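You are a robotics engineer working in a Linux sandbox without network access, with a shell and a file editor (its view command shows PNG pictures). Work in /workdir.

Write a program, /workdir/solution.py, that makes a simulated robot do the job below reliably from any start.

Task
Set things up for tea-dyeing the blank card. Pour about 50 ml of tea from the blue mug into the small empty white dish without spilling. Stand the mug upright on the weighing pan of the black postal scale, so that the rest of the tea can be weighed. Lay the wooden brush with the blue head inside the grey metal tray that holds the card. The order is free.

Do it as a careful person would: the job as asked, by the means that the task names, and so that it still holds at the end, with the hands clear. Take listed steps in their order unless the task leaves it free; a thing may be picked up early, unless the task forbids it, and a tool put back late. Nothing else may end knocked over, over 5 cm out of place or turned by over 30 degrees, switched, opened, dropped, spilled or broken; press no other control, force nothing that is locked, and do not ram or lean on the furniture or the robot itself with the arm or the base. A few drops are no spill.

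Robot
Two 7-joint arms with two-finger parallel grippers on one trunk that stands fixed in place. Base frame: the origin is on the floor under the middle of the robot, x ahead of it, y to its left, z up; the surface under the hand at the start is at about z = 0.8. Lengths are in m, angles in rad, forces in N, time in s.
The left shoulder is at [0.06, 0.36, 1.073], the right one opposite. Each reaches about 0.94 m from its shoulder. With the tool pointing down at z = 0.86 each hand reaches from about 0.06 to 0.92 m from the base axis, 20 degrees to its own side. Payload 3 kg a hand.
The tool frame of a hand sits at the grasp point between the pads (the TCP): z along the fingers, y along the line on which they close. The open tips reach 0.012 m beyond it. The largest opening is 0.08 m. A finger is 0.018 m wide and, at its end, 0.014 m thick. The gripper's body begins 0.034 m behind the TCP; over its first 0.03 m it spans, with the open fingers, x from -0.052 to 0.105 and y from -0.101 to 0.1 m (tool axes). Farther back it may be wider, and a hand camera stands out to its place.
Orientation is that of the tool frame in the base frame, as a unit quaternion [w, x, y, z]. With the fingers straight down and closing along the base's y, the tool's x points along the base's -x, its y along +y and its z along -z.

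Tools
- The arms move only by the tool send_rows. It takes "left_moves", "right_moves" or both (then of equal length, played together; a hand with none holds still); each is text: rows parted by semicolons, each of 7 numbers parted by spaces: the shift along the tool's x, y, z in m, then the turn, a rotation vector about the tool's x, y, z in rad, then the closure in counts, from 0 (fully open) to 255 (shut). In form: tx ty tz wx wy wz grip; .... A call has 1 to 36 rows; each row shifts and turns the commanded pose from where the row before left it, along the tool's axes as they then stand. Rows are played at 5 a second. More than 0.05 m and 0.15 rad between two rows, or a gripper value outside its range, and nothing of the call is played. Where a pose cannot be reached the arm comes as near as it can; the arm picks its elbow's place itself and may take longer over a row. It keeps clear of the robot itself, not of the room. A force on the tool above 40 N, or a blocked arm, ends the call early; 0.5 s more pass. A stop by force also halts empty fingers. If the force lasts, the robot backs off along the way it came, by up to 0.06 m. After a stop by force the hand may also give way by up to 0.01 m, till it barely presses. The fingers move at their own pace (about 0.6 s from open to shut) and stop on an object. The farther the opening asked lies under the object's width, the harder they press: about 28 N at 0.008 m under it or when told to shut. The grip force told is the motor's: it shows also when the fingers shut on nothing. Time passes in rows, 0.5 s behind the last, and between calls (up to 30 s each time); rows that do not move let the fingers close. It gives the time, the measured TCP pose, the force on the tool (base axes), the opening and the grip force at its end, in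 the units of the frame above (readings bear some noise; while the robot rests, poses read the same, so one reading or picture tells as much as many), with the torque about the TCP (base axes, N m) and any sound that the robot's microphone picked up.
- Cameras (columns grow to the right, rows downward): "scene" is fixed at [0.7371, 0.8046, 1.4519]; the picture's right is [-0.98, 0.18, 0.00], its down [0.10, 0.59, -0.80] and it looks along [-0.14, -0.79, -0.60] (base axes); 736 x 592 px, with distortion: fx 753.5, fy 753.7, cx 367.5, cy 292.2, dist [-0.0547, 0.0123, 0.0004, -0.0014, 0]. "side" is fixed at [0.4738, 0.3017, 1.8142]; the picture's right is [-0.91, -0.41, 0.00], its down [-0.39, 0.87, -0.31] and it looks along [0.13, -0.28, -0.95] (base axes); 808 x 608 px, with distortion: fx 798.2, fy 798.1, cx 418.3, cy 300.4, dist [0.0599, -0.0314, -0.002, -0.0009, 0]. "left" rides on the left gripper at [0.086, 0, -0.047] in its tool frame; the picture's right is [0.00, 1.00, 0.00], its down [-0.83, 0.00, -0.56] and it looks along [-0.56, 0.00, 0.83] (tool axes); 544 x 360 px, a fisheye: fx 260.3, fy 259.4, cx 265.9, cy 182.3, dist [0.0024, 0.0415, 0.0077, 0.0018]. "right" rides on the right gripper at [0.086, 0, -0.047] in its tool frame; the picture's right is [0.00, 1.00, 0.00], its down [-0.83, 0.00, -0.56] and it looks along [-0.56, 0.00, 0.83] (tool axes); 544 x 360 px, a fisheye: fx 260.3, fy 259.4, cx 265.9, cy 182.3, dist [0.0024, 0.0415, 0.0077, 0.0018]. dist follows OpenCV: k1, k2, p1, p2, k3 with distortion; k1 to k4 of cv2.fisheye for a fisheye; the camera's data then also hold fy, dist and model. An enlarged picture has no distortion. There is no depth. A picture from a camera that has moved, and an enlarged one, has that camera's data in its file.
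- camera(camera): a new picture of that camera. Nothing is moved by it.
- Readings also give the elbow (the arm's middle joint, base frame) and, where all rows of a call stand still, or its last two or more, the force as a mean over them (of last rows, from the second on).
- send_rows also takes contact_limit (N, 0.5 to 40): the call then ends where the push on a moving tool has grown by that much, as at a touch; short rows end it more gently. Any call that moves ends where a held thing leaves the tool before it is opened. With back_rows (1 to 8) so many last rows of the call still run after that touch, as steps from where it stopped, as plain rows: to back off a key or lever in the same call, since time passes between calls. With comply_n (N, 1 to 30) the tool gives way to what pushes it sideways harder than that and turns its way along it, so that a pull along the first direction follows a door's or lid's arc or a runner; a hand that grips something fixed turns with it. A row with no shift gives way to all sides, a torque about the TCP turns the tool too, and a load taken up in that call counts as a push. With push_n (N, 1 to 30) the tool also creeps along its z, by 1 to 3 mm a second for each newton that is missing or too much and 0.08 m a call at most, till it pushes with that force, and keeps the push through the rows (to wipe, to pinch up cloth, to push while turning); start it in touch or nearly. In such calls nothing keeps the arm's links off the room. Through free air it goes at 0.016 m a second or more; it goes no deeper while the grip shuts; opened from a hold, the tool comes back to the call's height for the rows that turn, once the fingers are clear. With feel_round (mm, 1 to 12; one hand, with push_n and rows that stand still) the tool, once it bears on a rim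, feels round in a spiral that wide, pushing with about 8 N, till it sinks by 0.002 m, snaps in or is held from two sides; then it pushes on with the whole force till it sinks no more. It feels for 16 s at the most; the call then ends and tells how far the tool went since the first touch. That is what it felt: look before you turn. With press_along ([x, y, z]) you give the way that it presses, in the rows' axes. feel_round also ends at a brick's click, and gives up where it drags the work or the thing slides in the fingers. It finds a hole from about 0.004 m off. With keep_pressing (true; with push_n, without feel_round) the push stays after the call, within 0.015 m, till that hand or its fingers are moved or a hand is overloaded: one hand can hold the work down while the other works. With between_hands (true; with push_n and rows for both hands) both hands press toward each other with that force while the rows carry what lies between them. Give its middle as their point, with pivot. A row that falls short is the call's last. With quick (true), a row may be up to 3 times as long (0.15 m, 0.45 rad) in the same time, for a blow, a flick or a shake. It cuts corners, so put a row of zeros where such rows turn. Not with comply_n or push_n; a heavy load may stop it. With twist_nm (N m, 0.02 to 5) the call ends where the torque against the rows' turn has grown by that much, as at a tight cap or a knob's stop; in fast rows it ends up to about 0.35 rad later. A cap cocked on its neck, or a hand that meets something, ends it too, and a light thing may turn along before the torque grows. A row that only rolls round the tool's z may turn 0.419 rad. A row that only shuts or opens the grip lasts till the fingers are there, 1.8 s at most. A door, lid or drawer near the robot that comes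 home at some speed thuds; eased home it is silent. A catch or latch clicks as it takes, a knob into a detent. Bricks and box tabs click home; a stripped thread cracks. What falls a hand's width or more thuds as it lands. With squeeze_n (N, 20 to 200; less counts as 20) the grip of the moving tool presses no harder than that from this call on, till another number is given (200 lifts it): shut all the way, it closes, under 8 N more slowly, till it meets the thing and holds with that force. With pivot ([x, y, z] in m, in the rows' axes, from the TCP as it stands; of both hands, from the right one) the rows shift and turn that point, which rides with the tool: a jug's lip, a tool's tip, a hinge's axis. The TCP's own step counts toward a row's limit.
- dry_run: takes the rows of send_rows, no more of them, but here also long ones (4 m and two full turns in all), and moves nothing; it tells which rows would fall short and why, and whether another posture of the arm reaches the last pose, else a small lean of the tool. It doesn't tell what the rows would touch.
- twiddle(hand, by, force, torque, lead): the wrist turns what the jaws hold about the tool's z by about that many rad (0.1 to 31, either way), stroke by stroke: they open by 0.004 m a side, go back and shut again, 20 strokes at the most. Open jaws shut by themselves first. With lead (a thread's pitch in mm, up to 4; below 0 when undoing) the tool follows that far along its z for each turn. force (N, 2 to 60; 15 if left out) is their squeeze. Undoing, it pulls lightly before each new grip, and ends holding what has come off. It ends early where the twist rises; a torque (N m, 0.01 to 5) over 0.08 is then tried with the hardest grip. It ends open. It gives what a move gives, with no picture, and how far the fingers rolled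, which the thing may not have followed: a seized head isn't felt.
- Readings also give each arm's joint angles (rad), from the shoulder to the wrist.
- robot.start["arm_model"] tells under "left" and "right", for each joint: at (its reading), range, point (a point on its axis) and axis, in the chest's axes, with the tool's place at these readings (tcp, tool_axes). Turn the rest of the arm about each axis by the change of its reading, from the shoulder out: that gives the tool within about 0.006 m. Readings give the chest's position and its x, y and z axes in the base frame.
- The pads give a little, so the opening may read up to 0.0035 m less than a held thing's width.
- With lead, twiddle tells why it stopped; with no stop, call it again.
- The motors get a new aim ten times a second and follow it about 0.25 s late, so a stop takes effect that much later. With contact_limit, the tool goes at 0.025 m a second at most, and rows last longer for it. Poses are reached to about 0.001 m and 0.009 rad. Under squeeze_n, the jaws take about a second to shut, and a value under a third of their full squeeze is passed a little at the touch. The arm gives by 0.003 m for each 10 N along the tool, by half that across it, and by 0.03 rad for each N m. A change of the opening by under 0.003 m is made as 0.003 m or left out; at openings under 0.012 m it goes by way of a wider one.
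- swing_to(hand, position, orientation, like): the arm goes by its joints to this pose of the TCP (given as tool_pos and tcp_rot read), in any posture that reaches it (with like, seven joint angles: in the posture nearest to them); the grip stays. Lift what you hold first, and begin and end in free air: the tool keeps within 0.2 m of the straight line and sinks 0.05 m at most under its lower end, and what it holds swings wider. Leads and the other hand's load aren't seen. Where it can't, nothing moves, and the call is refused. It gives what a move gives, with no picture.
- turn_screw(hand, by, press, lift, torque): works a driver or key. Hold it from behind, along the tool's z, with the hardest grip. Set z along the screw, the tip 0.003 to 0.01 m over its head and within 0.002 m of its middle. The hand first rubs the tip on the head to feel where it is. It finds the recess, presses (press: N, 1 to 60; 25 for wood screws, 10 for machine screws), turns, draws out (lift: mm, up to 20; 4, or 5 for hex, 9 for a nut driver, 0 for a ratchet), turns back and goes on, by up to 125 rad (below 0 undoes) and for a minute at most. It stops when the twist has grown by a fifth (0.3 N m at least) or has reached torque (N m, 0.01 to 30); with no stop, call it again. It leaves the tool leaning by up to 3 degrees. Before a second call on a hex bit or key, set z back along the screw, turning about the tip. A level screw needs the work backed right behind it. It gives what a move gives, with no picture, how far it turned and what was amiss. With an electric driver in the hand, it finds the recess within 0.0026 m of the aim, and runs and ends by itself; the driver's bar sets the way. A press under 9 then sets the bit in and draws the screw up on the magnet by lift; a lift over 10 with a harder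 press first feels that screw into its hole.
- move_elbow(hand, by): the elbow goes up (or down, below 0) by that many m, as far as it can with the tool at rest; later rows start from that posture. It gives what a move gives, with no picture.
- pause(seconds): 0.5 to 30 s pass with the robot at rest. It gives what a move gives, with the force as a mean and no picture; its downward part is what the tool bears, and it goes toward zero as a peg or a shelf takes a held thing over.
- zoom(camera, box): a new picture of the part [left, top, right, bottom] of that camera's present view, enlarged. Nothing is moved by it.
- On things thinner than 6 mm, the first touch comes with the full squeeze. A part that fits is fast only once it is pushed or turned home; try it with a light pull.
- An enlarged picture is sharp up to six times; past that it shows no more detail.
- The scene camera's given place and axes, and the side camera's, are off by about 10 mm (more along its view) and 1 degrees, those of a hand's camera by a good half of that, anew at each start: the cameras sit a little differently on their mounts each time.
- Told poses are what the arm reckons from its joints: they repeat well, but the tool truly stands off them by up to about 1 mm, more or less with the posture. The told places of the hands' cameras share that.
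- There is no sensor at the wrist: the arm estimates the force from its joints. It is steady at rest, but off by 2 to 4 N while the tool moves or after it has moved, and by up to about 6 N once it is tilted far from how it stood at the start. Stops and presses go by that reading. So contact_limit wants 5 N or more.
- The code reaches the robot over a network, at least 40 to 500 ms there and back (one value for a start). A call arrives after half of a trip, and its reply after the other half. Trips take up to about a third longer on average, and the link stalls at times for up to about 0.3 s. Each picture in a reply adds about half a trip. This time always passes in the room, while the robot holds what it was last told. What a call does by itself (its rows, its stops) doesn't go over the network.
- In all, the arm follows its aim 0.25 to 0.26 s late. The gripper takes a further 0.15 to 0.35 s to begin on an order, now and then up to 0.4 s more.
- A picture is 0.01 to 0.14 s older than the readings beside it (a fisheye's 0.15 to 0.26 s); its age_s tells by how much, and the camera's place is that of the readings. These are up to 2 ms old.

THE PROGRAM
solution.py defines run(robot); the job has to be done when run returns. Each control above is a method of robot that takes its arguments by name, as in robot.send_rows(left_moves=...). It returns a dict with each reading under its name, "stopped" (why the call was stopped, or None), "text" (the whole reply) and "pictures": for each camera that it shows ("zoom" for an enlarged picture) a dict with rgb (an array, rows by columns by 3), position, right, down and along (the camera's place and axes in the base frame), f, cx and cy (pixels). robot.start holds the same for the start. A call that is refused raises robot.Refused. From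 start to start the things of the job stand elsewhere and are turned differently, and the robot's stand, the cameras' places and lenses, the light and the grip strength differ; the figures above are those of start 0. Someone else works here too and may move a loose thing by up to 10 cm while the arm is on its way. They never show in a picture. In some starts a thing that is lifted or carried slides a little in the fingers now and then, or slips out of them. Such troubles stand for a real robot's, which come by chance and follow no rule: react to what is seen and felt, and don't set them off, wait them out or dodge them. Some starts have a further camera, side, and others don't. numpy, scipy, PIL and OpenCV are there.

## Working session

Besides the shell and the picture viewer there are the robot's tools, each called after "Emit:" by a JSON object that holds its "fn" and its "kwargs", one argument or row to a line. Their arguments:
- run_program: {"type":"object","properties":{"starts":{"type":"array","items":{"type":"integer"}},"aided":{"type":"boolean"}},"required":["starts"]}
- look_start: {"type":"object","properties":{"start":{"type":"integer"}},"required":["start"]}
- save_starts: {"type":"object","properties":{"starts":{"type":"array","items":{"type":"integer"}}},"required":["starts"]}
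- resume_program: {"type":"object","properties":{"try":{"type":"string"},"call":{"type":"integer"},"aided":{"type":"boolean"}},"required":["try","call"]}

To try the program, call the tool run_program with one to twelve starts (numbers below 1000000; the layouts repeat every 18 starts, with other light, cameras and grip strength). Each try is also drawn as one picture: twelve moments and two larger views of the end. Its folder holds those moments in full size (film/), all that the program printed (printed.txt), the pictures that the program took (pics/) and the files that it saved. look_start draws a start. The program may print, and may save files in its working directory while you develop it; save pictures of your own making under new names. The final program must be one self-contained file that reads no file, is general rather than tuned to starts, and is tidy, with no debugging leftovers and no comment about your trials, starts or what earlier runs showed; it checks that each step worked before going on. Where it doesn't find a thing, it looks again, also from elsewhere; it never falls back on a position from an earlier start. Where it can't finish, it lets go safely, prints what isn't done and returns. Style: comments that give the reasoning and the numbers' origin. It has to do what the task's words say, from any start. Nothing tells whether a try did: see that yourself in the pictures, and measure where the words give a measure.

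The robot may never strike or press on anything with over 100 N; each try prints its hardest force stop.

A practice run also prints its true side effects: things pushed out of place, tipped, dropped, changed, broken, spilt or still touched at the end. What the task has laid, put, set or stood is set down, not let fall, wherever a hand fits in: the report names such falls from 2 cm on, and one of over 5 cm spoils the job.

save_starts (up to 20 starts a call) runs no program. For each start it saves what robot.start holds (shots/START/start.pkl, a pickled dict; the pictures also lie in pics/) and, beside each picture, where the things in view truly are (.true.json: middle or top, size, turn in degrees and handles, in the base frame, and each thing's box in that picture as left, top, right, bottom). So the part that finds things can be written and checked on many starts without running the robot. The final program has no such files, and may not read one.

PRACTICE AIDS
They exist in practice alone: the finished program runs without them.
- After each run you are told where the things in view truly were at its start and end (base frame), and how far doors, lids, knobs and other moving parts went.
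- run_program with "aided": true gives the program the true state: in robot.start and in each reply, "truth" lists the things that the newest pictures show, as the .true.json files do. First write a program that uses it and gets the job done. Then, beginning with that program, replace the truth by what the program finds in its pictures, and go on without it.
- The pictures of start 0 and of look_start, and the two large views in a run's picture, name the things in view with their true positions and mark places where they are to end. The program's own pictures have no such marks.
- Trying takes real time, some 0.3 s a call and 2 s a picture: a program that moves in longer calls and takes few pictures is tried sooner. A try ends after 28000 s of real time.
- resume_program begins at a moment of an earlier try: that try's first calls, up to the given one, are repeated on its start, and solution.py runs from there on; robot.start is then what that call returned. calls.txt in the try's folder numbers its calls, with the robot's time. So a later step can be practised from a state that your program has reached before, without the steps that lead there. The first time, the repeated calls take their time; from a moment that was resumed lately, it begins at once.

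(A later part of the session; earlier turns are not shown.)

View /workdir/dev/m2.png

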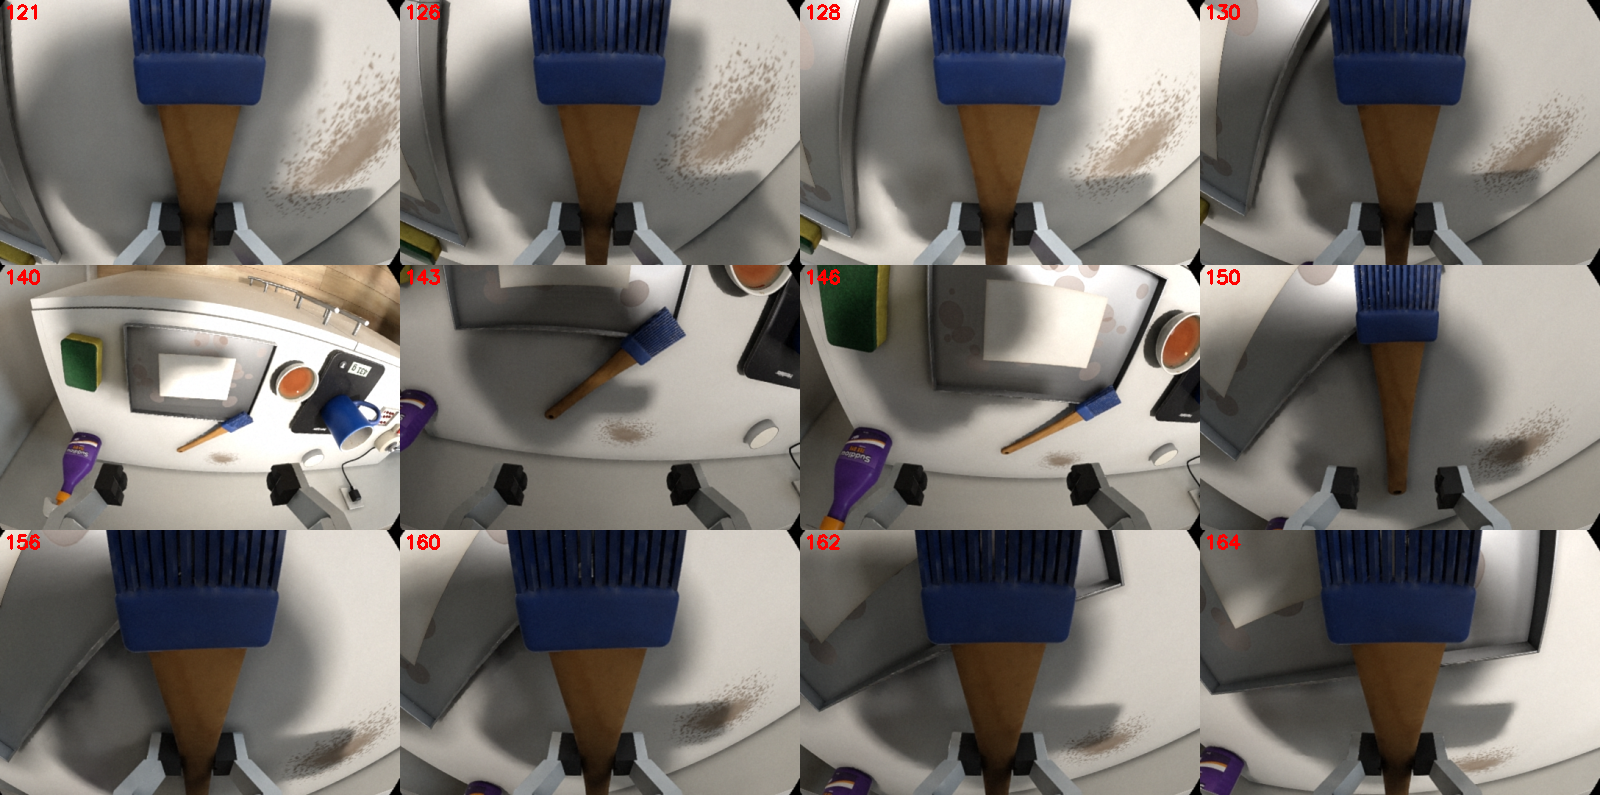

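View /workdir/dev/m71.png

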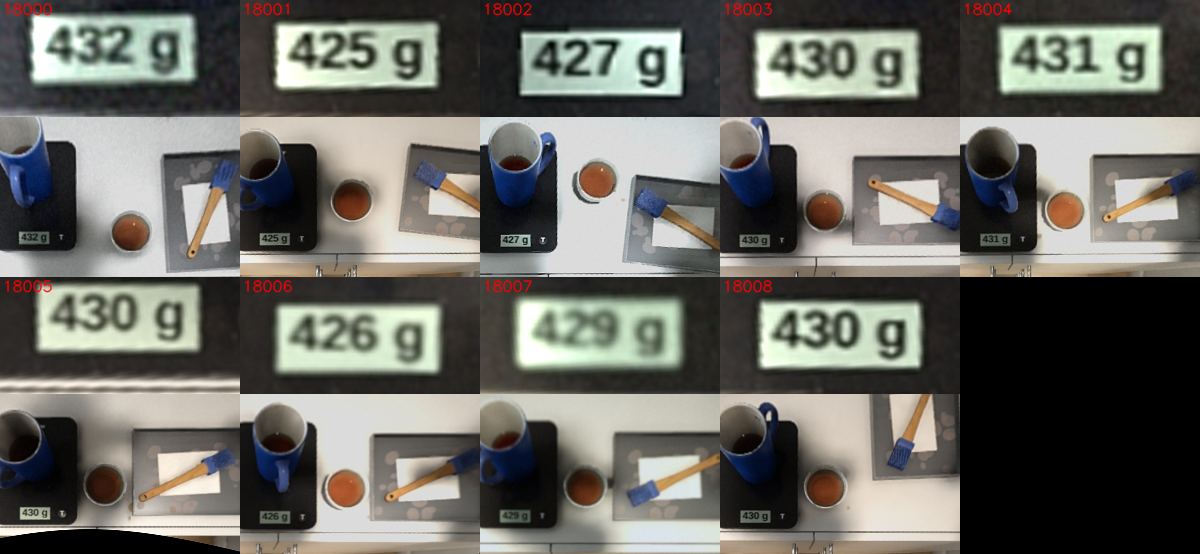

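```bash
cd /workdir; grep -n "^def \|^class " solution.py | sed -n '45,140p'
```

```text
750:def slid_mug(view, last, handle, tcp):
758:def brush_outline():
772:def held_brush(view, last, tcp, lifted):
788:def fit_mug(view, guess, handle, tcp, spread):
808:def grip_for(opening):
812:def tool_pose(position, yaw, pitch):
817:def tool_yaw(pose):
821:def spare_turn(pose):
826:def step_between(first, second):
832:def eased(seconds):
841:def glide(start, end, speed=0.22, spin=0.65):
848:class Arm:
953:def box_points(low, high, step=0.02):
969:def finger_points(opening):
987:def penalty(margin, least, ample):
992:def least_costly(options):
997:class Room:
1322:def mug_points(handle):
1331:def pouring_tilts(volume, amount):
1338:class Pour:
1372:class TeaJob:
1664:def gripped_width(along):
1669:class BrushJob:
1996:def attempt(step, *arguments):
2004:def run(robot):
```

```bash
cd /workdir; cat > dev/sheet.py <<'E'
import cv2,numpy as np,glob,sys,os
d=sys.argv[1]
fs=[f for f in sorted(glob.glob(d+'/pics/*.png')) if f.endswith(('left.png','right.png')) and not os.path.basename(f).startswith('000')]
ims=[]
for f in fs:
    im=cv2.resize(cv2.imread(f),(190,126),interpolation=cv2.INTER_AREA)
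    cv2.putText(im,os.path.basename(f)[:5],(2,12),0,0.42,(0,0,255),1,cv2.LINE_AA); ims.append(im)
while len(ims)%9: ims.append(ims[0]*0)
cv2.imwrite(sys.argv[2],np.vstack([np.hstack(ims[i:i+9]) for i in range(0,len(ims),9)]))
E
for s in 071_start18000 071_start18006 071_start18007 072_start18010 072_start18013; do python3 dev/sheet.py runs/$s dev/sh_${s##*start}.png; done; ls dev/sh_*
```

```text
dev/sh_18000.png
dev/sh_18006.png
dev/sh_18007.png
dev/sh_18010.png
dev/sh_18013.png
```

```bash
cd /workdir; sed -n 1372,1662p solution.py
```

```text
class TeaJob:
    """Pours from the mug and stands it on the scale.

    The mug is too wide for the fingers, so they pinch its wall at the rim, and it is poured over
    the opposite side: that way its weight bears on the pads' faces and can't twist it between them.
    """

    def __init__(self, room):
        self.room = room
        self.volume = None      # ml in the mug, as last seen
        self.poured = 0.0       # ml that have gone into the dish
        self.tipped = False     # whether the mug has been poured from since it was last looked into
        self.arm = None
        self.handle = 0.0       # the handle's direction in the held mug's frame, whose x points to the lip
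        self.pinched = None     # the mug's pose in the tool frame before it was lifted
        self.pouring = False    # whether it was pinched to be poured from
        self.view = None        # the last picture of the held mug

    def missing(self):
        """The ml that are still to be poured."""
        return POUR_ML - self.poured if self.poured < POUR_ML - POUR_SHORT_ML else 0.0

    def pan(self):
        return self.room.scale.place + SCALE_PAN * heading(self.room.scale.yaw)

    def on_pan(self):
        """The pan is 0.14 m wide, so that near its middle the mug's foot is within its edge."""
        return self.room.mug and self.room.scale and level_distance(self.room.mug.place, self.pan()) < 0.033

    def standing_options(self, arm, held):
        """Ways to stand the mug on the pan, as (cost, arm, tool pose)."""
        options, tool = [], np.linalg.inv(held)
        outward = bearing(self.pan() - arm.shoulder)
        for yaw in outward + np.radians(np.arange(-60, 61, 15)):
            for nearer in (0.0, 0.02):
                rim = self.pan() - nearer * heading(outward) + MUG_HEIGHT * UP
                pose = level_pose(rim, yaw - tool_yaw(tool)) @ tool
                cost = (0.3 * abs(yaw - outward) + 30 * nearer
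                        + penalty(arm.spare_reach(raised(pose, 0.06)), 0.005, 0.03))
                options.append((cost, arm, [pose]))
        return options

    def pouring_options(self, arm, held, volume):
        """Ways to pour, as (cost, arm, tool poses, Pour). Across the arm the wrist turns most freely."""
        room, options = self.room, []
        tilts = pouring_tilts(volume, self.missing())
        outward = bearing(room.dish.place - arm.shoulder)
        for swing in np.radians([0, -15, 15, -30, 30, -50, 50]):
            pour = Pour(room, outward + swing + arm.side * np.pi / 2, tilts)
            poses = pour.tools([0.0, tilts[0], tilts.max()], held)
            cost = abs(swing) + penalty(min(map(arm.spare_reach, poses)), 0.01, 0.04)
            cost += penalty(min(room.clearance(placed(pose, HAND), room.mug) for pose in poses), 0.003, 0.015)
            options.append((cost, arm, poses, pour))
        return options

    def plan_pinch(self):
        """The arm, its tool pose, the mug's pose in the tool, and whether it will be poured from that hold.

        Where the wall or the handle leaves no hold to pour from, or the mug leans so that its level
        can't be read, any hold will do to bring it onto the pan, which has room all round for a better one.
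        """
        room, mug, carrying, pouring = self.room, self.room.mug, [], []
        volume = self.volume or held_volume(0.0) / 2
        freeboard = MUG_DEPTH * (1 - volume / held_volume(0.0))
        hand = np.vstack([HAND, finger_points(PINCH_OPENING)])
        for arm, side, pitch in itertools.product(room.arms, (1, -1), np.arange(0.1, 0.56, 0.05)):
            # The gripper's body stays off the rim, and the fingertips out of the tea.
            depth = min(PINCH_DEPTH, (0.034 - MUG_RADIUS * np.sin(pitch)) / np.cos(pitch) - 0.004,
                        max(freeboard - 0.017, 0.010))
            pinch = tool_pose([-MUG_GLAZE, 0.0, -depth], -side * np.pi / 2, pitch)
            held, view = np.linalg.inv(pinch), arm.view_from(pinch)
            stand = least_costly(self.standing_options(arm, held))
            to_pour = self.missing() and side == arm.side and not room.mug_may_lean
            pour = to_pour and least_costly(self.pouring_options(arm, held, volume))
            for yaw in np.radians(np.arange(-80, 81, 5)):
                lip = yaw + side * np.pi / 2
                grasp = frame(mug.place, mug.lean @ turn(lip * UP)) @ pinch
                # The handle must be off the fingers and, in a pour, off the stream.
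                handle = abs(np.degrees(wrap(mug.yaw - lip)))
                cost = (stand[0] + level_distance(arm.pose[:3, 3], mug.place) + pitch + 0.2 * abs(yaw)
                        + 50 * (PINCH_DEPTH - depth) + penalty(180 - handle, 34, 55)
                        + penalty(arm.spare_reach(raised(grasp, 0.06)), 0.003, 0.025))
                if np.isfinite(cost):
                    cost += penalty(room.clearance(placed(grasp, hand), mug), 0.004, 0.025)
                    # With the rim out of view and the foot behind the handle, a slide couldn't be measured.
                    outline = mug_outline(view, np.eye(4), mug.yaw - lip, pinch[:3, 3])
                    cost += penalty(view.shows(view.pixels(outline[0]), 12).sum(), 25, 32)
                    poses = [grasp, raised(grasp, 0.06)]
                    carrying.append((cost, arm, poses + stand[2], held, False))
                    if pour:
                        cost += pour[0] + penalty(handle, 48, 70)
                        pouring.append((cost, arm, poses + pour[2] + stand[2], held, True))
        best = room.cheapest(pouring) or room.cheapest(carrying)
        if best is None:
            raise Trouble("neither hand can take hold of the mug")
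        return best[1], best[2][0], best[3], best[4]

    def measure(self):
        """Find the mug's exact place and, unless it leans, the ml it holds. False if that fails."""
        room = self.room
        arm = self.arm = self.arm or self.plan_pinch()[0]
        if room.mug_may_lean:
            room.find_slipped_mug(arm)
        if room.mug_may_lean:
            return True
        for aside in (0.0, 0.05, -0.05):
            view = room.find_again(arm, "mug", 0.135, aside)
            if view is None:
                self.arm = None
                return False
            close = arm.zoom(view, room.mug.place - 0.01 * UP, 0.06)
            rim = fit_rim(close, room.mug)
            depth = None if rim is None else tea_depth(close, rim)
            if depth is not None:
                break
        else:
            return False
        room.mug.place[:2] = rim[:2]
        volume = held_volume(0.0) * (1 - depth / MUG_DEPTH)
        if self.tipped:
            self.poured += self.volume - volume
        elif self.volume is not None and volume < self.volume - POUR_SHORT_ML:
            print(f"About {self.volume - volume:.0f} ml of tea were spilt.")
        self.volume, self.tipped = volume, False
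        return True

    def pinch(self):
        """Take hold of the standing mug. False, with the hand clear again, if it isn't where it was."""
        room, mug = self.room, self.room.mug
        arm, grasp, held, self.pouring = self.plan_pinch()
        if self.on_pan() and not self.pouring:
            raise Trouble("neither hand can pour from the mug")
        standing = grasp @ held
        self.arm, self.handle = arm, wrap(mug.yaw - bearing(standing[:3, 0]))

        # The pose of a leaning mug is known less well: the fingers leave more room, and go by the newest look.
        spread, slack = (LEANING_SPREAD, 0.008) if room.mug_may_lean else (STANDING_SPREAD, 0.0)
        opening, above = PINCH_OPENING + 2 * slack, frame(0.045 * standing[:3, 2]) @ grasp

        def in_place():
            seen, found = fit_mug(arm.look(), standing, self.handle, arm.pose[:3, 3], spread)
            moved = level_distance(seen[:3, 3], standing[:3, 3])
            if room.mug_may_lean:
                standing[:] = seen
            return found > 0.5 and moved < 0.006 + slack

        arm.grip = grip_for(opening)
        if (room.travel(arm, above) and in_place()
                and arm.go(standing @ np.linalg.inv(held), contact_limit=8.0) and in_place()):
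            arm.set_grip(SHUT)
            # The wall is 0.004 m thick, and the flat pads bridge its curve.
            if 0.002 < arm.width < 0.010:
                arm.take(standing, mug_points(self.handle))
                room.mug, self.pinched = None, arm.held
                return True
        self.withdraw(raised(above, 0.02), opening)
        return False

    def withdraw(self, pose, opening=PINCH_OPENING):
        self.arm.set_grip(grip_for(opening))
        self.arm.go(pose, speed=0.1)
        self.arm.set_grip(OPEN)

    def in_fingers(self):
        return self.arm.width > 0.002

    def depth(self):
        """How far the TCP is under the held mug's rim."""
        return -np.linalg.inv(self.arm.held)[2, 3]

    def hangs_well(self, depth):
        """Look how the mug hangs now; whether the fingers still hold it that deep."""
        arm = self.arm
        if not self.in_fingers():
            return False
        self.view, tcp = arm.look(), arm.pose[:3, 3]
        guess = slid_mug(self.view, arm.load_pose(), self.handle, tcp)
        seen, found = fit_mug(self.view, guess, self.handle, tcp, HELD_SPREAD)
        if found < 0.5:
            return False
        arm.held = np.linalg.inv(arm.pose) @ seen
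        self.view.hiding = arm.load()
        return self.depth() > depth

    def droop(self):
        """How far the held mug has tipped toward its lip since it was pinched."""
        return step_between(self.pinched, self.arm.held)[4]

    def fit_to_pour(self, depth=FIRM_DEPTH):
        """Between the whole pads the mug droops by up to 0.07 rad; far more, and the hold can't be trusted."""
        return self.hangs_well(depth) and abs(self.droop()) < 0.12

    def pour(self):
        """Pour what is missing. False, with nothing poured, if the mug has to be put down first."""
        room, arm = self.room, self.arm
        best = room.cheapest(self.pouring_options(arm, arm.held, self.volume))
        if best is None or not room.carry(arm, best[3].mug(0.0), self.fit_to_pour):
            return False
        # Past the upright mug and its handle, too little of the rim may show to correct the aim by.
        pour, seen = best[3], room.dish_in_place(arm, self.view, follow=False)
        poses = pour.tipping(0.0, pour.tilts[0], arm.held)
        firm = arm.play(glide(arm.pose, poses[0], 0.06) + poses + poses[-1:]) and self.fit_to_pour(FIRM_DEPTH - 0.003)
        # Tipped, the mug hides less of the dish, and the camera is nearer.
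        if firm and (seen or room.dish_in_place(arm, self.view, follow=True)):
            poses = pour.stream(arm.held, self.droop())
            arm.play(glide(arm.pose, poses[0], 0.06, 0.3) + poses[1:])
            self.tipped = True
        if self.in_fingers():
            arm.play(pour.tipping(np.arccos(arm.load_pose()[2, 2]), 0.0, arm.held))
        if firm and not self.tipped:
            self.put_aside(room.dish)
            room.look_for_missed(arm, "dish", 0.2)
        return self.tipped

    def take_to_scale(self):
        """Carry the mug to over the pan. False if it has to be put down elsewhere first."""
        room, arm = self.room, self.arm
        best = self.hangs_well(LEAST_DEPTH) and room.cheapest(self.standing_options(arm, arm.held))
        if not (best and room.carry(arm, best[2][0] @ arm.held, lambda: self.hangs_well(LEAST_DEPTH))):
            return False
        if still_there(self.view, room.scale) or "scale" in room.hard_to_see:
            return True
        self.put_aside(room.scale)
        room.look_for_missed(arm, "scale", 0.25)
        return False

    def put_aside(self, missed=None):
        """Stand the mug on the nearest bare place, or on the pan if that is nearer; if barely held, where it is."""
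        room, arm = self.room, self.arm
        cost, _, (tool,) = least_costly(self.standing_options(arm, arm.held))
        on_pan = [tool @ arm.held] if np.isfinite(cost) and missed is not room.scale else []
        room.carry_aside(arm, lambda: self.in_fingers() and self.depth() > TIP_DEPTH, missed, on_pan)
        self.set_down()

    def set_down(self):
        """Lower the mug till its weight is borne, and let go."""
        room, arm = self.room, self.arm
        if self.in_fingers():
            arm.feel_down(arm.load()[0][:, 2].min() - COUNTER_Z + 0.02)
        mug, arm.held = arm.load_pose(), None
        room.mug_may_lean = not self.in_fingers() or room.over_edge(mug[:3, 3])
        self.withdraw(raised(arm.pose, 0.06))
        top = room.ground(mug[:3, 3], 0.0) + MUG_HEIGHT
        room.mug = Thing((*mug[:2, 3], top), bearing(mug[:3, 0]) + self.handle, radius=MUG_RADIUS)

    def let_go(self):
        if self.arm is not None and self.arm.held is not None:
            self.put_aside()

    def undone(self):
        """What is left to do, by what was last seen."""
        left = [f"{self.missing():.0f} ml of tea are not poured"] if self.missing() else []
        return left if self.on_pan() else left + ["the mug is not on the scale"]

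    def do(self):
        room = self.room
        if room.dish is None or room.mug is None or room.scale is None:
            room.survey("mug", "dish", "scale")
            room.align_fixed_cameras()
        for _ in range(12):
            if not self.measure():
                continue
            if not self.undone():
                room.find_again(self.arm, "scale", 0.25)
                if not self.undone():
                    return
            if self.missing():
                room.align_fixed_cameras()
            if not self.pinch():
                continue
            self.arm.go(raised(self.arm.pose, CARRY_GAP), speed=0.04)
            if (not self.pouring or (self.fit_to_pour() and self.pour())) and self.take_to_scale():
                self.set_down()
            self.let_go()


# ------------------------------------------------------------------ the brush

TRAY_FLOOR = 0.002
HANDLE_WIDTH = 0.02
# The brush in its own frame: origin on top of its middle, x toward the head.
BRUSH = np.vstack([box_points((first, -width / 2, -BRUSH_THICKNESS), (last, width / 2, top), 0.03)
                   for first, last, width, top in ((BRUSH_TAIL, BRUSH_NECK, HANDLE_WIDTH, 0.0),
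                                                   (BRUSH_NECK, BRUSH_TIP, BRUSH_WIDTH, 0.003))])
# The brush can tip between the pads, and a low end would drag the tray along by its rim. So it is
# carried as if it hung 0.009 m lower than it does.
SAGGING_BRUSH = BRUSH - 0.009 * UP
# Where along the brush the fingers may take it, and what that costs: the middle of the handle is
# best; the head is for when nothing else can be got at.
GRIP_SPOTS = {-0.07: 0.18, -0.04: 0.09, -0.015: 0.015, 0.005: 0.045, 0.025: 0.1, 0.056: 0.9, 0.085: 1.5}
```

```bash
cd /workdir; sed -n 1800,2019p solution.py
```

```text
        The arm's give makes 5 to 10 N of pressing 0.0035 m; the rubber pads then hold better than the
        counter. They would jam if they went away from the shoulder or the way they lean, and are least
        apt to when they trail behind the hand.
        """
        shifts = [far * heading(angle) for far in (0.03, 0.06, 0.09) for angle in np.radians(np.arange(0, 360, 20))]
        worths = np.array([self.slide_worth(lying, shift, 0.0) for shift in shifts])
        # The fingers slip more easily on the head, but its side stands further off a wall.
        spots = {(along, 0.0, 0.0): 3 * abs(along) for along in (-0.09, -0.065, -0.035, 0.0, 0.025)}
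        spots.update({(0.052, aside, 0.003): 1.5 for aside in (-0.01, 0.01)})
        options = []
        for arm in self.room.arms:
            inward = np.where(shifts @ (lying[:3, 3] - arm.shoulder) <= 0, worths, -np.inf)
            shift, worth = shifts[inward.argmax()], inward.max()
            for spot, yaw, pitch in itertools.product(spots, np.radians(np.arange(-80, 81, 20)),
                                                      (0.0, 0.1, 0.25, 0.4, 0.55)):
                if pitch * (shift @ heading(yaw)) <= 0:
                    # Leaning fingers bear with their lower edge, which is 0.009 m off the middle.
                    touch = tool_pose(placed(lying, spot), yaw, pitch) @ frame((-0.009 if pitch else 0.0, 0.0, -0.0125))
                    cost = abs(pitch - 0.25) + spots[spot] - 100 * worth
                    options.append(self.sliding_option(arm, touch, shift, 0.0035, cost, HAND))
        return options

    def in_place(self, arm, lying):
        """Whether the hand, from just above, sees the brush where it lay. If not, it is looked for."""
        if shows_brush(arm.look(), lying) or "brush" in self.room.hard_to_see:
            return True
        arm.grip = OPEN
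        self.room.look_for_missed(arm, "brush", 0.19)
        return False

    def slide_clear(self, lying):
        """Slide the brush, with the shut fingertips, to where a hand has room round it.

        Pushing it by an end is surest; where that gains nothing, as beside the wall, it is drawn by its top.
        """
        room = self.room
        best = room.cheapest(self.pushing_options(lying)) or room.cheapest(self.drawing_options(lying))
        if best is None:
            raise Trouble("neither hand can take hold of the brush")
        _, arm, (above, touch, _, end), press = best
        arm.grip, shift = SHUT, (end - touch)[:3, 3]
        if not (room.travel(arm, above) and self.in_place(arm, lying)):
            return
        if arm.go(raised(touch, 0.016), contact_limit=8.0) and arm.feel_down(0.023):
            pressed = raised(arm.pose, -press)
            arm.play([pressed, pressed] + glide(pressed, frame(shift) @ pressed, 0.025), contact_limit=22.0)
            room.brush.place += shift
        arm.go(raised(arm.pose, 0.05), speed=0.1)
        arm.set_grip(OPEN)

    def in_fingers(self):
        return self.arm.width > 0.005

    def holding(self):
        """Whether the brush is still in the fingers. If it has tipped between them, that is noted in its shape."""
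        arm = self.arm
        if self.in_fingers():
            self.view = arm.look()
            seen = held_brush(self.view, arm.load_pose(), arm.pose[:3, 3], True)
            arm.shape = [placed(np.linalg.inv(arm.load_pose()) @ seen, BRUSH), SAGGING_BRUSH]
        return self.in_fingers()

    def straddle(self, grasp, opening):
        """Lower the open fingers beside the handle. False if they meet something too high up.

        The handle is only 0.007 m thick, so the fingertips feel for the top that it lies on. Where
        it lies higher they stop a little under it, and above the tray's rim if that is between them.
        """
        arm, tray, reach = self.arm, self.room.tray, opening / 2 + 0.014
        # A finger may just catch an edge, since places are known to about 0.003 m: then try to either side.
        beside = [grasp @ frame((0.0, aside, 0.0)) for aside in (-0.0035, 0.0035)]
        for pose in [grasp, *sorted(beside, key=lambda one: -self.finger_room(one, opening))]:
            tips = placed(pose, box_points((-0.009, -reach, 0.0125), (0.009, reach, 0.0125), 0.01))
            across_rim = tips[:, 2].min() > tray.top and tray.beside(tips).min() < 0 < tray.beside(tips).max() + 0.004
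            further = min(0.006, tips[:, 2].min() - tray.top - 0.001) if across_rim else 0.006
            if arm.go(raised(pose, 0.008), contact_limit=8.0):
                arm.feel_down(0.008 + further)
                # Up by a hair, touch or no touch: fingertips that rest on the top jam as they shut.
                arm.go(raised(arm.pose, 0.001))
            if arm.pose[2, 3] < grasp[2, 3] + 0.006:
                return True
            arm.go(raised(arm.pose, 0.015), speed=0.1)
        return False

    def push_over(self):
        """Tip a brush that stands on its edge between the fingers onto its face, toward the side with more room."""
        room, arm = self.room, self.arm
        # The fingertips meet the handle's upper half, and pass over the brush once it lies flat.
        start = raised(arm.pose, COUNTER_Z + 0.028 - arm.pose[2, 3])
        points = np.vstack([placed(start, HAND), placed(room.brush.pose(), BRUSH)])
        shift = max((aside * heading(tool_yaw(start) + np.pi / 2) for aside in (-0.03, 0.03)),
                    key=lambda one: room.clearance(points + one, room.brush))
        arm.set_grip(grip_for(0.04))
        if arm.go(start):
            arm.go(frame(shift) @ start, contact_limit=8.0)

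    def pick_up(self):
        """True once the brush is in the hand, a little above where it lay."""
        room = self.room
        nearest = min(room.arms, key=lambda one: level_distance(one.shoulder, room.brush.place))
        view = room.find_again(nearest, "brush", 0.19)
        if view is None:
            return False
        lying = self.how_it_lies(nearest, view)
        # A grasp that has failed twice won't work a third time where the brush lies now.
        plan = self.plan_grasp(lying) if self.fumbles < 2 else None
        if plan is None:
            self.fumbles = 0
            self.slide_clear(lying)
            return False
        arm, grasp, opening, held = plan
        self.arm, arm.grip = arm, grip_for(opening)
        if not (room.travel(arm, raised(grasp, 0.04)) and self.in_place(arm, lying)):
            return False
        if self.straddle(grasp, opening):
            arm.set_grip(SHUT)
            # The handle is 0.015 m wide or more; narrower than 0.0125 m, the brush is on its edge.
            if self.in_fingers() and arm.width < 0.0125:
                self.push_over()
            elif self.in_fingers() and arm.width < gripped_width(np.linalg.inv(held)[0, 3]) + 0.007:
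                arm.take(held_brush(arm.look(), arm.pose @ held, arm.pose[:3, 3], False), [SAGGING_BRUSH])
                room.brush, self.fumbles = None, 0
                return arm.go(raised(arm.pose, CARRY_GAP), speed=0.05) and self.in_fingers()
        self.fumbles += 1
        arm.set_grip(grip_for(opening))
        arm.go(raised(arm.pose, 0.08))
        arm.set_grip(OPEN)
        return False

    def take_to_tray(self):
        """Carry the brush to over the tray. False if it has to be put down elsewhere first."""
        room, arm = self.room, self.arm
        best = room.cheapest(self.laying_options(arm, arm.held))
        if best is None or not room.carry(arm, best[2][0] @ arm.held, self.holding):
            return False
        if still_there(self.view, room.tray) or "tray" in room.hard_to_see:
            return True
        self.let_go(room.tray)
        room.look_for_missed(arm, "tray", 0.27)
        return False

    def lay_down(self):
        """Feel for what lies under the brush, and let go."""
        room, arm = self.room, self.arm
        if self.in_fingers():
            arm.feel_down(arm.pose[2, 3] - COUNTER_Z)
        lying, arm.held = arm.load_pose(), None
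        room.brush = Thing((*lying[:2, 3], COUNTER_Z + BRUSH_THICKNESS), bearing(lying[:3, 0]),
                           (BRUSH_LENGTH, BRUSH_WIDTH))
        # Off the card by a hair first, or the opening fingers would drag it.
        arm.go(raised(arm.pose, 0.001))
        arm.set_grip(grip_for(arm.width + 0.018))
        arm.go(raised(arm.pose, 0.06), speed=0.1)
        arm.set_grip(OPEN)

    def let_go(self, missed=None):
        if self.arm is not None and self.arm.held is not None:
            self.room.carry_aside(self.arm, self.holding, missed)
            self.lay_down()

    def look_into_tray(self):
        room = self.room
        view, brush = room.find_again(self.arm, "tray", 0.27), None
        if view is not None:
            survey = Survey([view], room.brush)
            brush = find_brush(survey, room.on_counter(survey))
        if brush is None:
            room.survey("brush", "tray")
        else:
            room.brush = brush
            if not self.undone():
                self.how_it_lies(self.arm, view)

    def undone(self):
        """What is left to do, by what was last seen. The tray's rim is 0.002 m thick."""
        room = self.room
        laid = room.brush and room.tray and self.room_in_tray(room.brush.pose()) > 0.002
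        return [] if laid else ["the brush is not in the tray"]

    def do(self):
        room = self.room
        if room.brush is None or room.tray is None:
            room.survey("brush", "tray")
        for _ in range(8):
            if self.arm is not None and room.tray.beside(room.brush.place) < BRUSH_LENGTH / 2:
                self.look_into_tray()
                if not self.undone():
                    return
            if self.pick_up() and self.take_to_tray():
                self.lay_down()
            self.let_go()


# ------------------------------------------------------------------ the whole job

def attempt(step, *arguments):
    """Do a step. However it fails, the program goes on, since a load may still have to be set down."""
    try:
        step(*arguments)
    except Exception as trouble:
        print(f"{type(trouble).__name__}: {trouble}")


def run(robot):
    room = Room(robot)
    jobs = left = [TeaJob(room), BrushJob(room)]
    for _ in range(3):
        for job in left:
            attempt(job.do)
            attempt(job.let_go)
        # Someone else works here too, so all is looked over at the end, and put right if need be.
        attempt(room.survey, "mug", "scale", "brush", "tray")
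        left = [job for job in jobs if job.undone()]
        if not left:
            break
    for arm in room.arms:
        attempt(room.rest, arm)
    for job in left:
        print("Not done:", "; ".join(job.undone()))
```

View /workdir/dev/sh_18000.png

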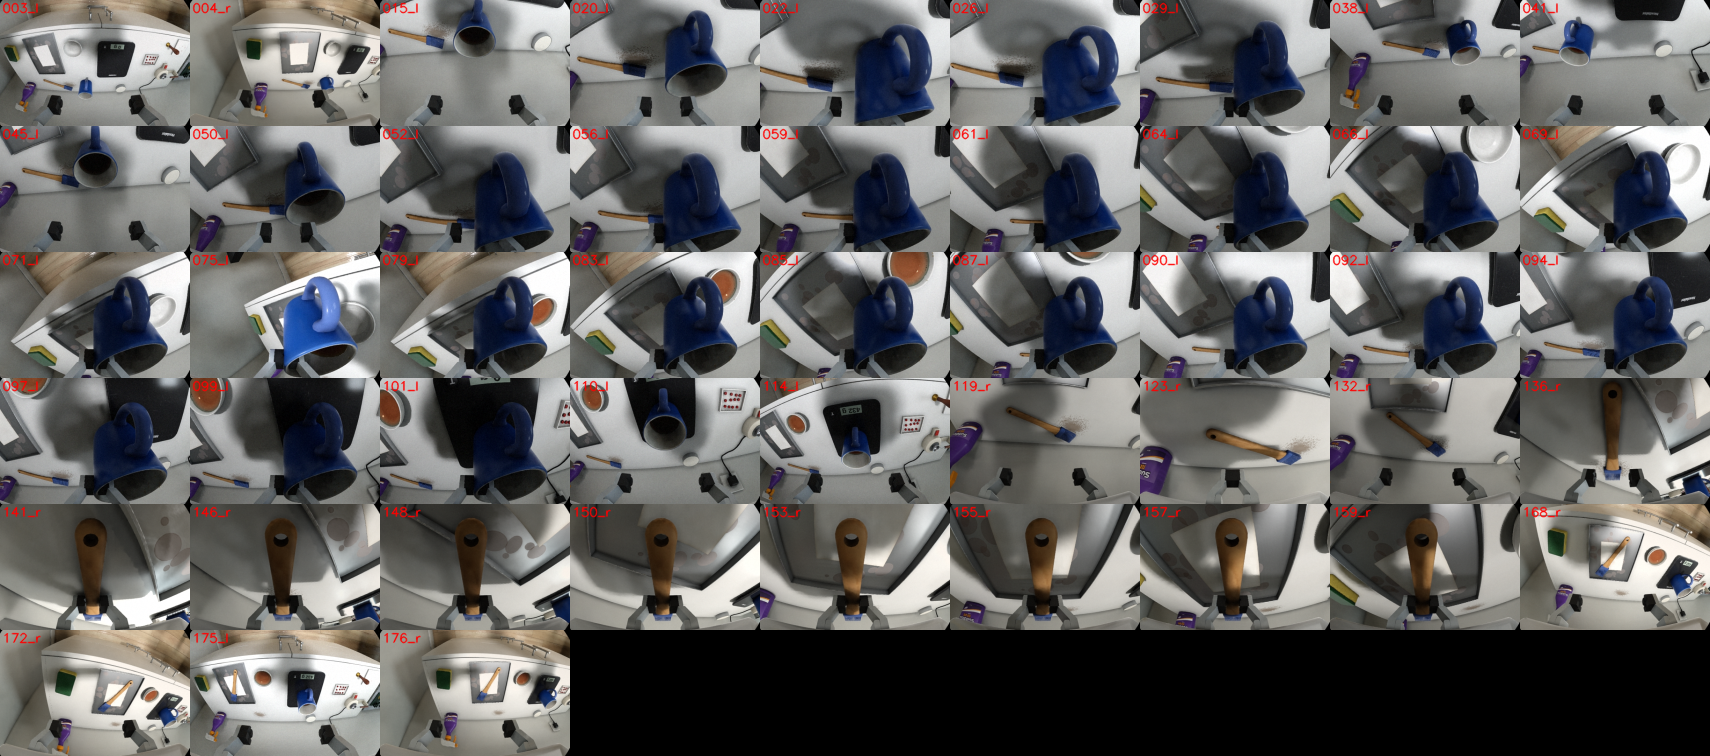

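View /workdir/dev/sh_18006.png

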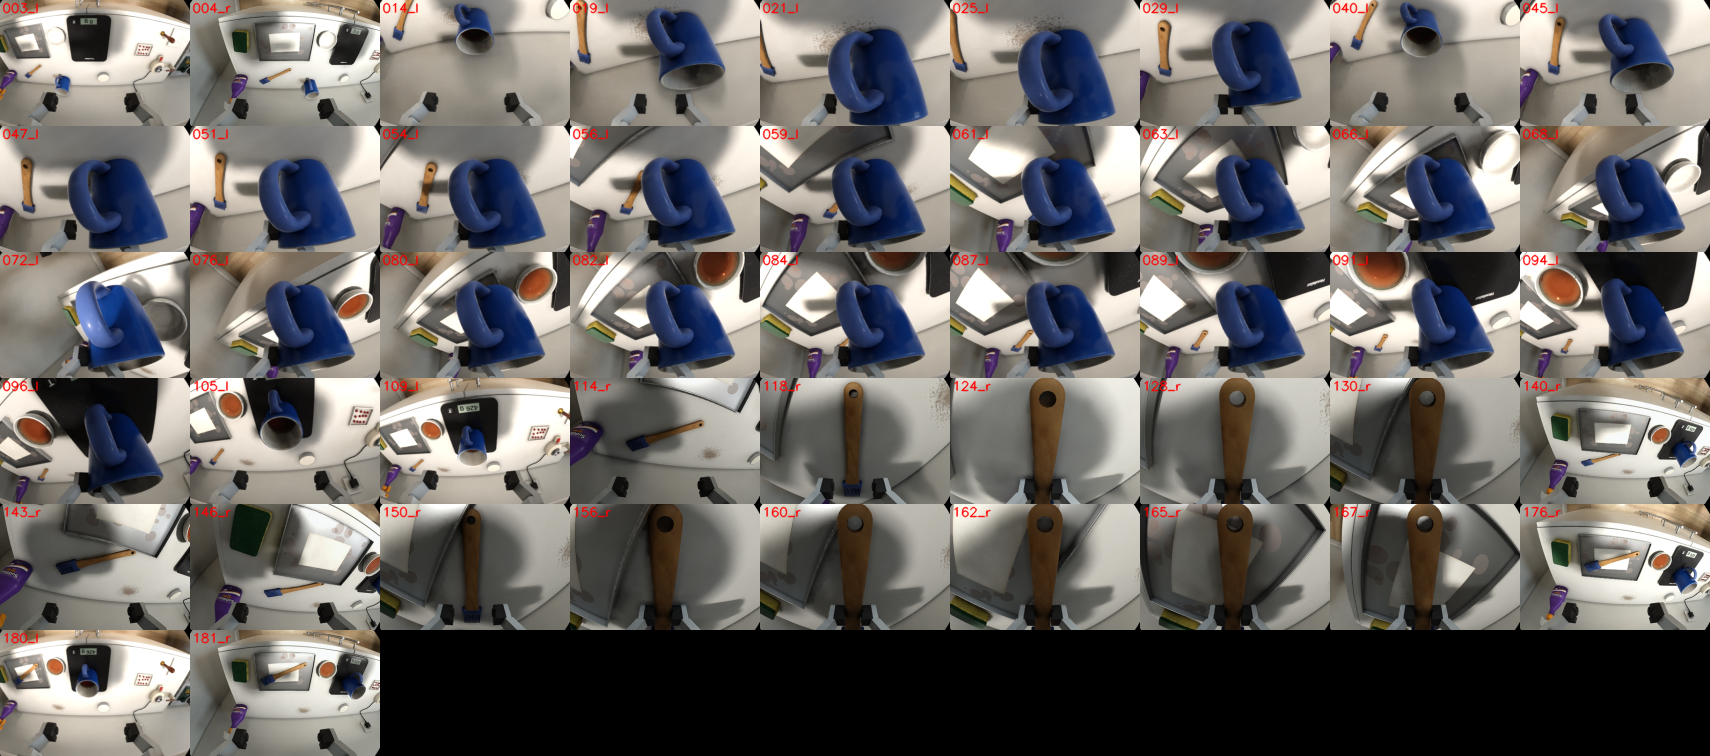

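```bash
cd /workdir; cat > dev/sheet2.py <<'E'
import cv2,numpy as np,glob,sys,os
rows=[]
for s in sys.argv[2:]:
    d=glob.glob('runs/07[12]_start'+s)[0]
    fs=[f for f in sorted(glob.glob(d+'/pics/*.png')) if f.endswith(('left.png','right.png')) and not os.path.basename(f).startswith('000')][2:-2]
    ims=[]
    for f in fs:
        im=cv2.resize(cv2.imread(f),(120,80),interpolation=cv2.INTER_AREA)
        cv2.putText(im,(s if not ims else os.path.basename(f)[:3]),(2,11),0,0.4,(0,0,255),1,cv2.LINE_AA); ims.append(im)
    while len(ims)%15: ims.append(ims[0]*0)
    rows+= [np.hstack(ims[i:i+15]) for i in range(0,len(ims),15)]+[np.full((6,1800,3),(0,255,255),np.uint8)]
cv2.imwrite(sys.argv[1],np.vstack(rows))
E
python3 dev/sheet2.py dev/a.png 18001 18002 18003 18004; python3 dev/sheet2.py dev/b.png 18005 18007 18008; python3 dev/sheet2.py dev/c.png 18009 18010 18011 18012; python3 dev/sheet2.py dev/d.png 18013 18014 18015 18016 18017
```

```text
(no output)
```

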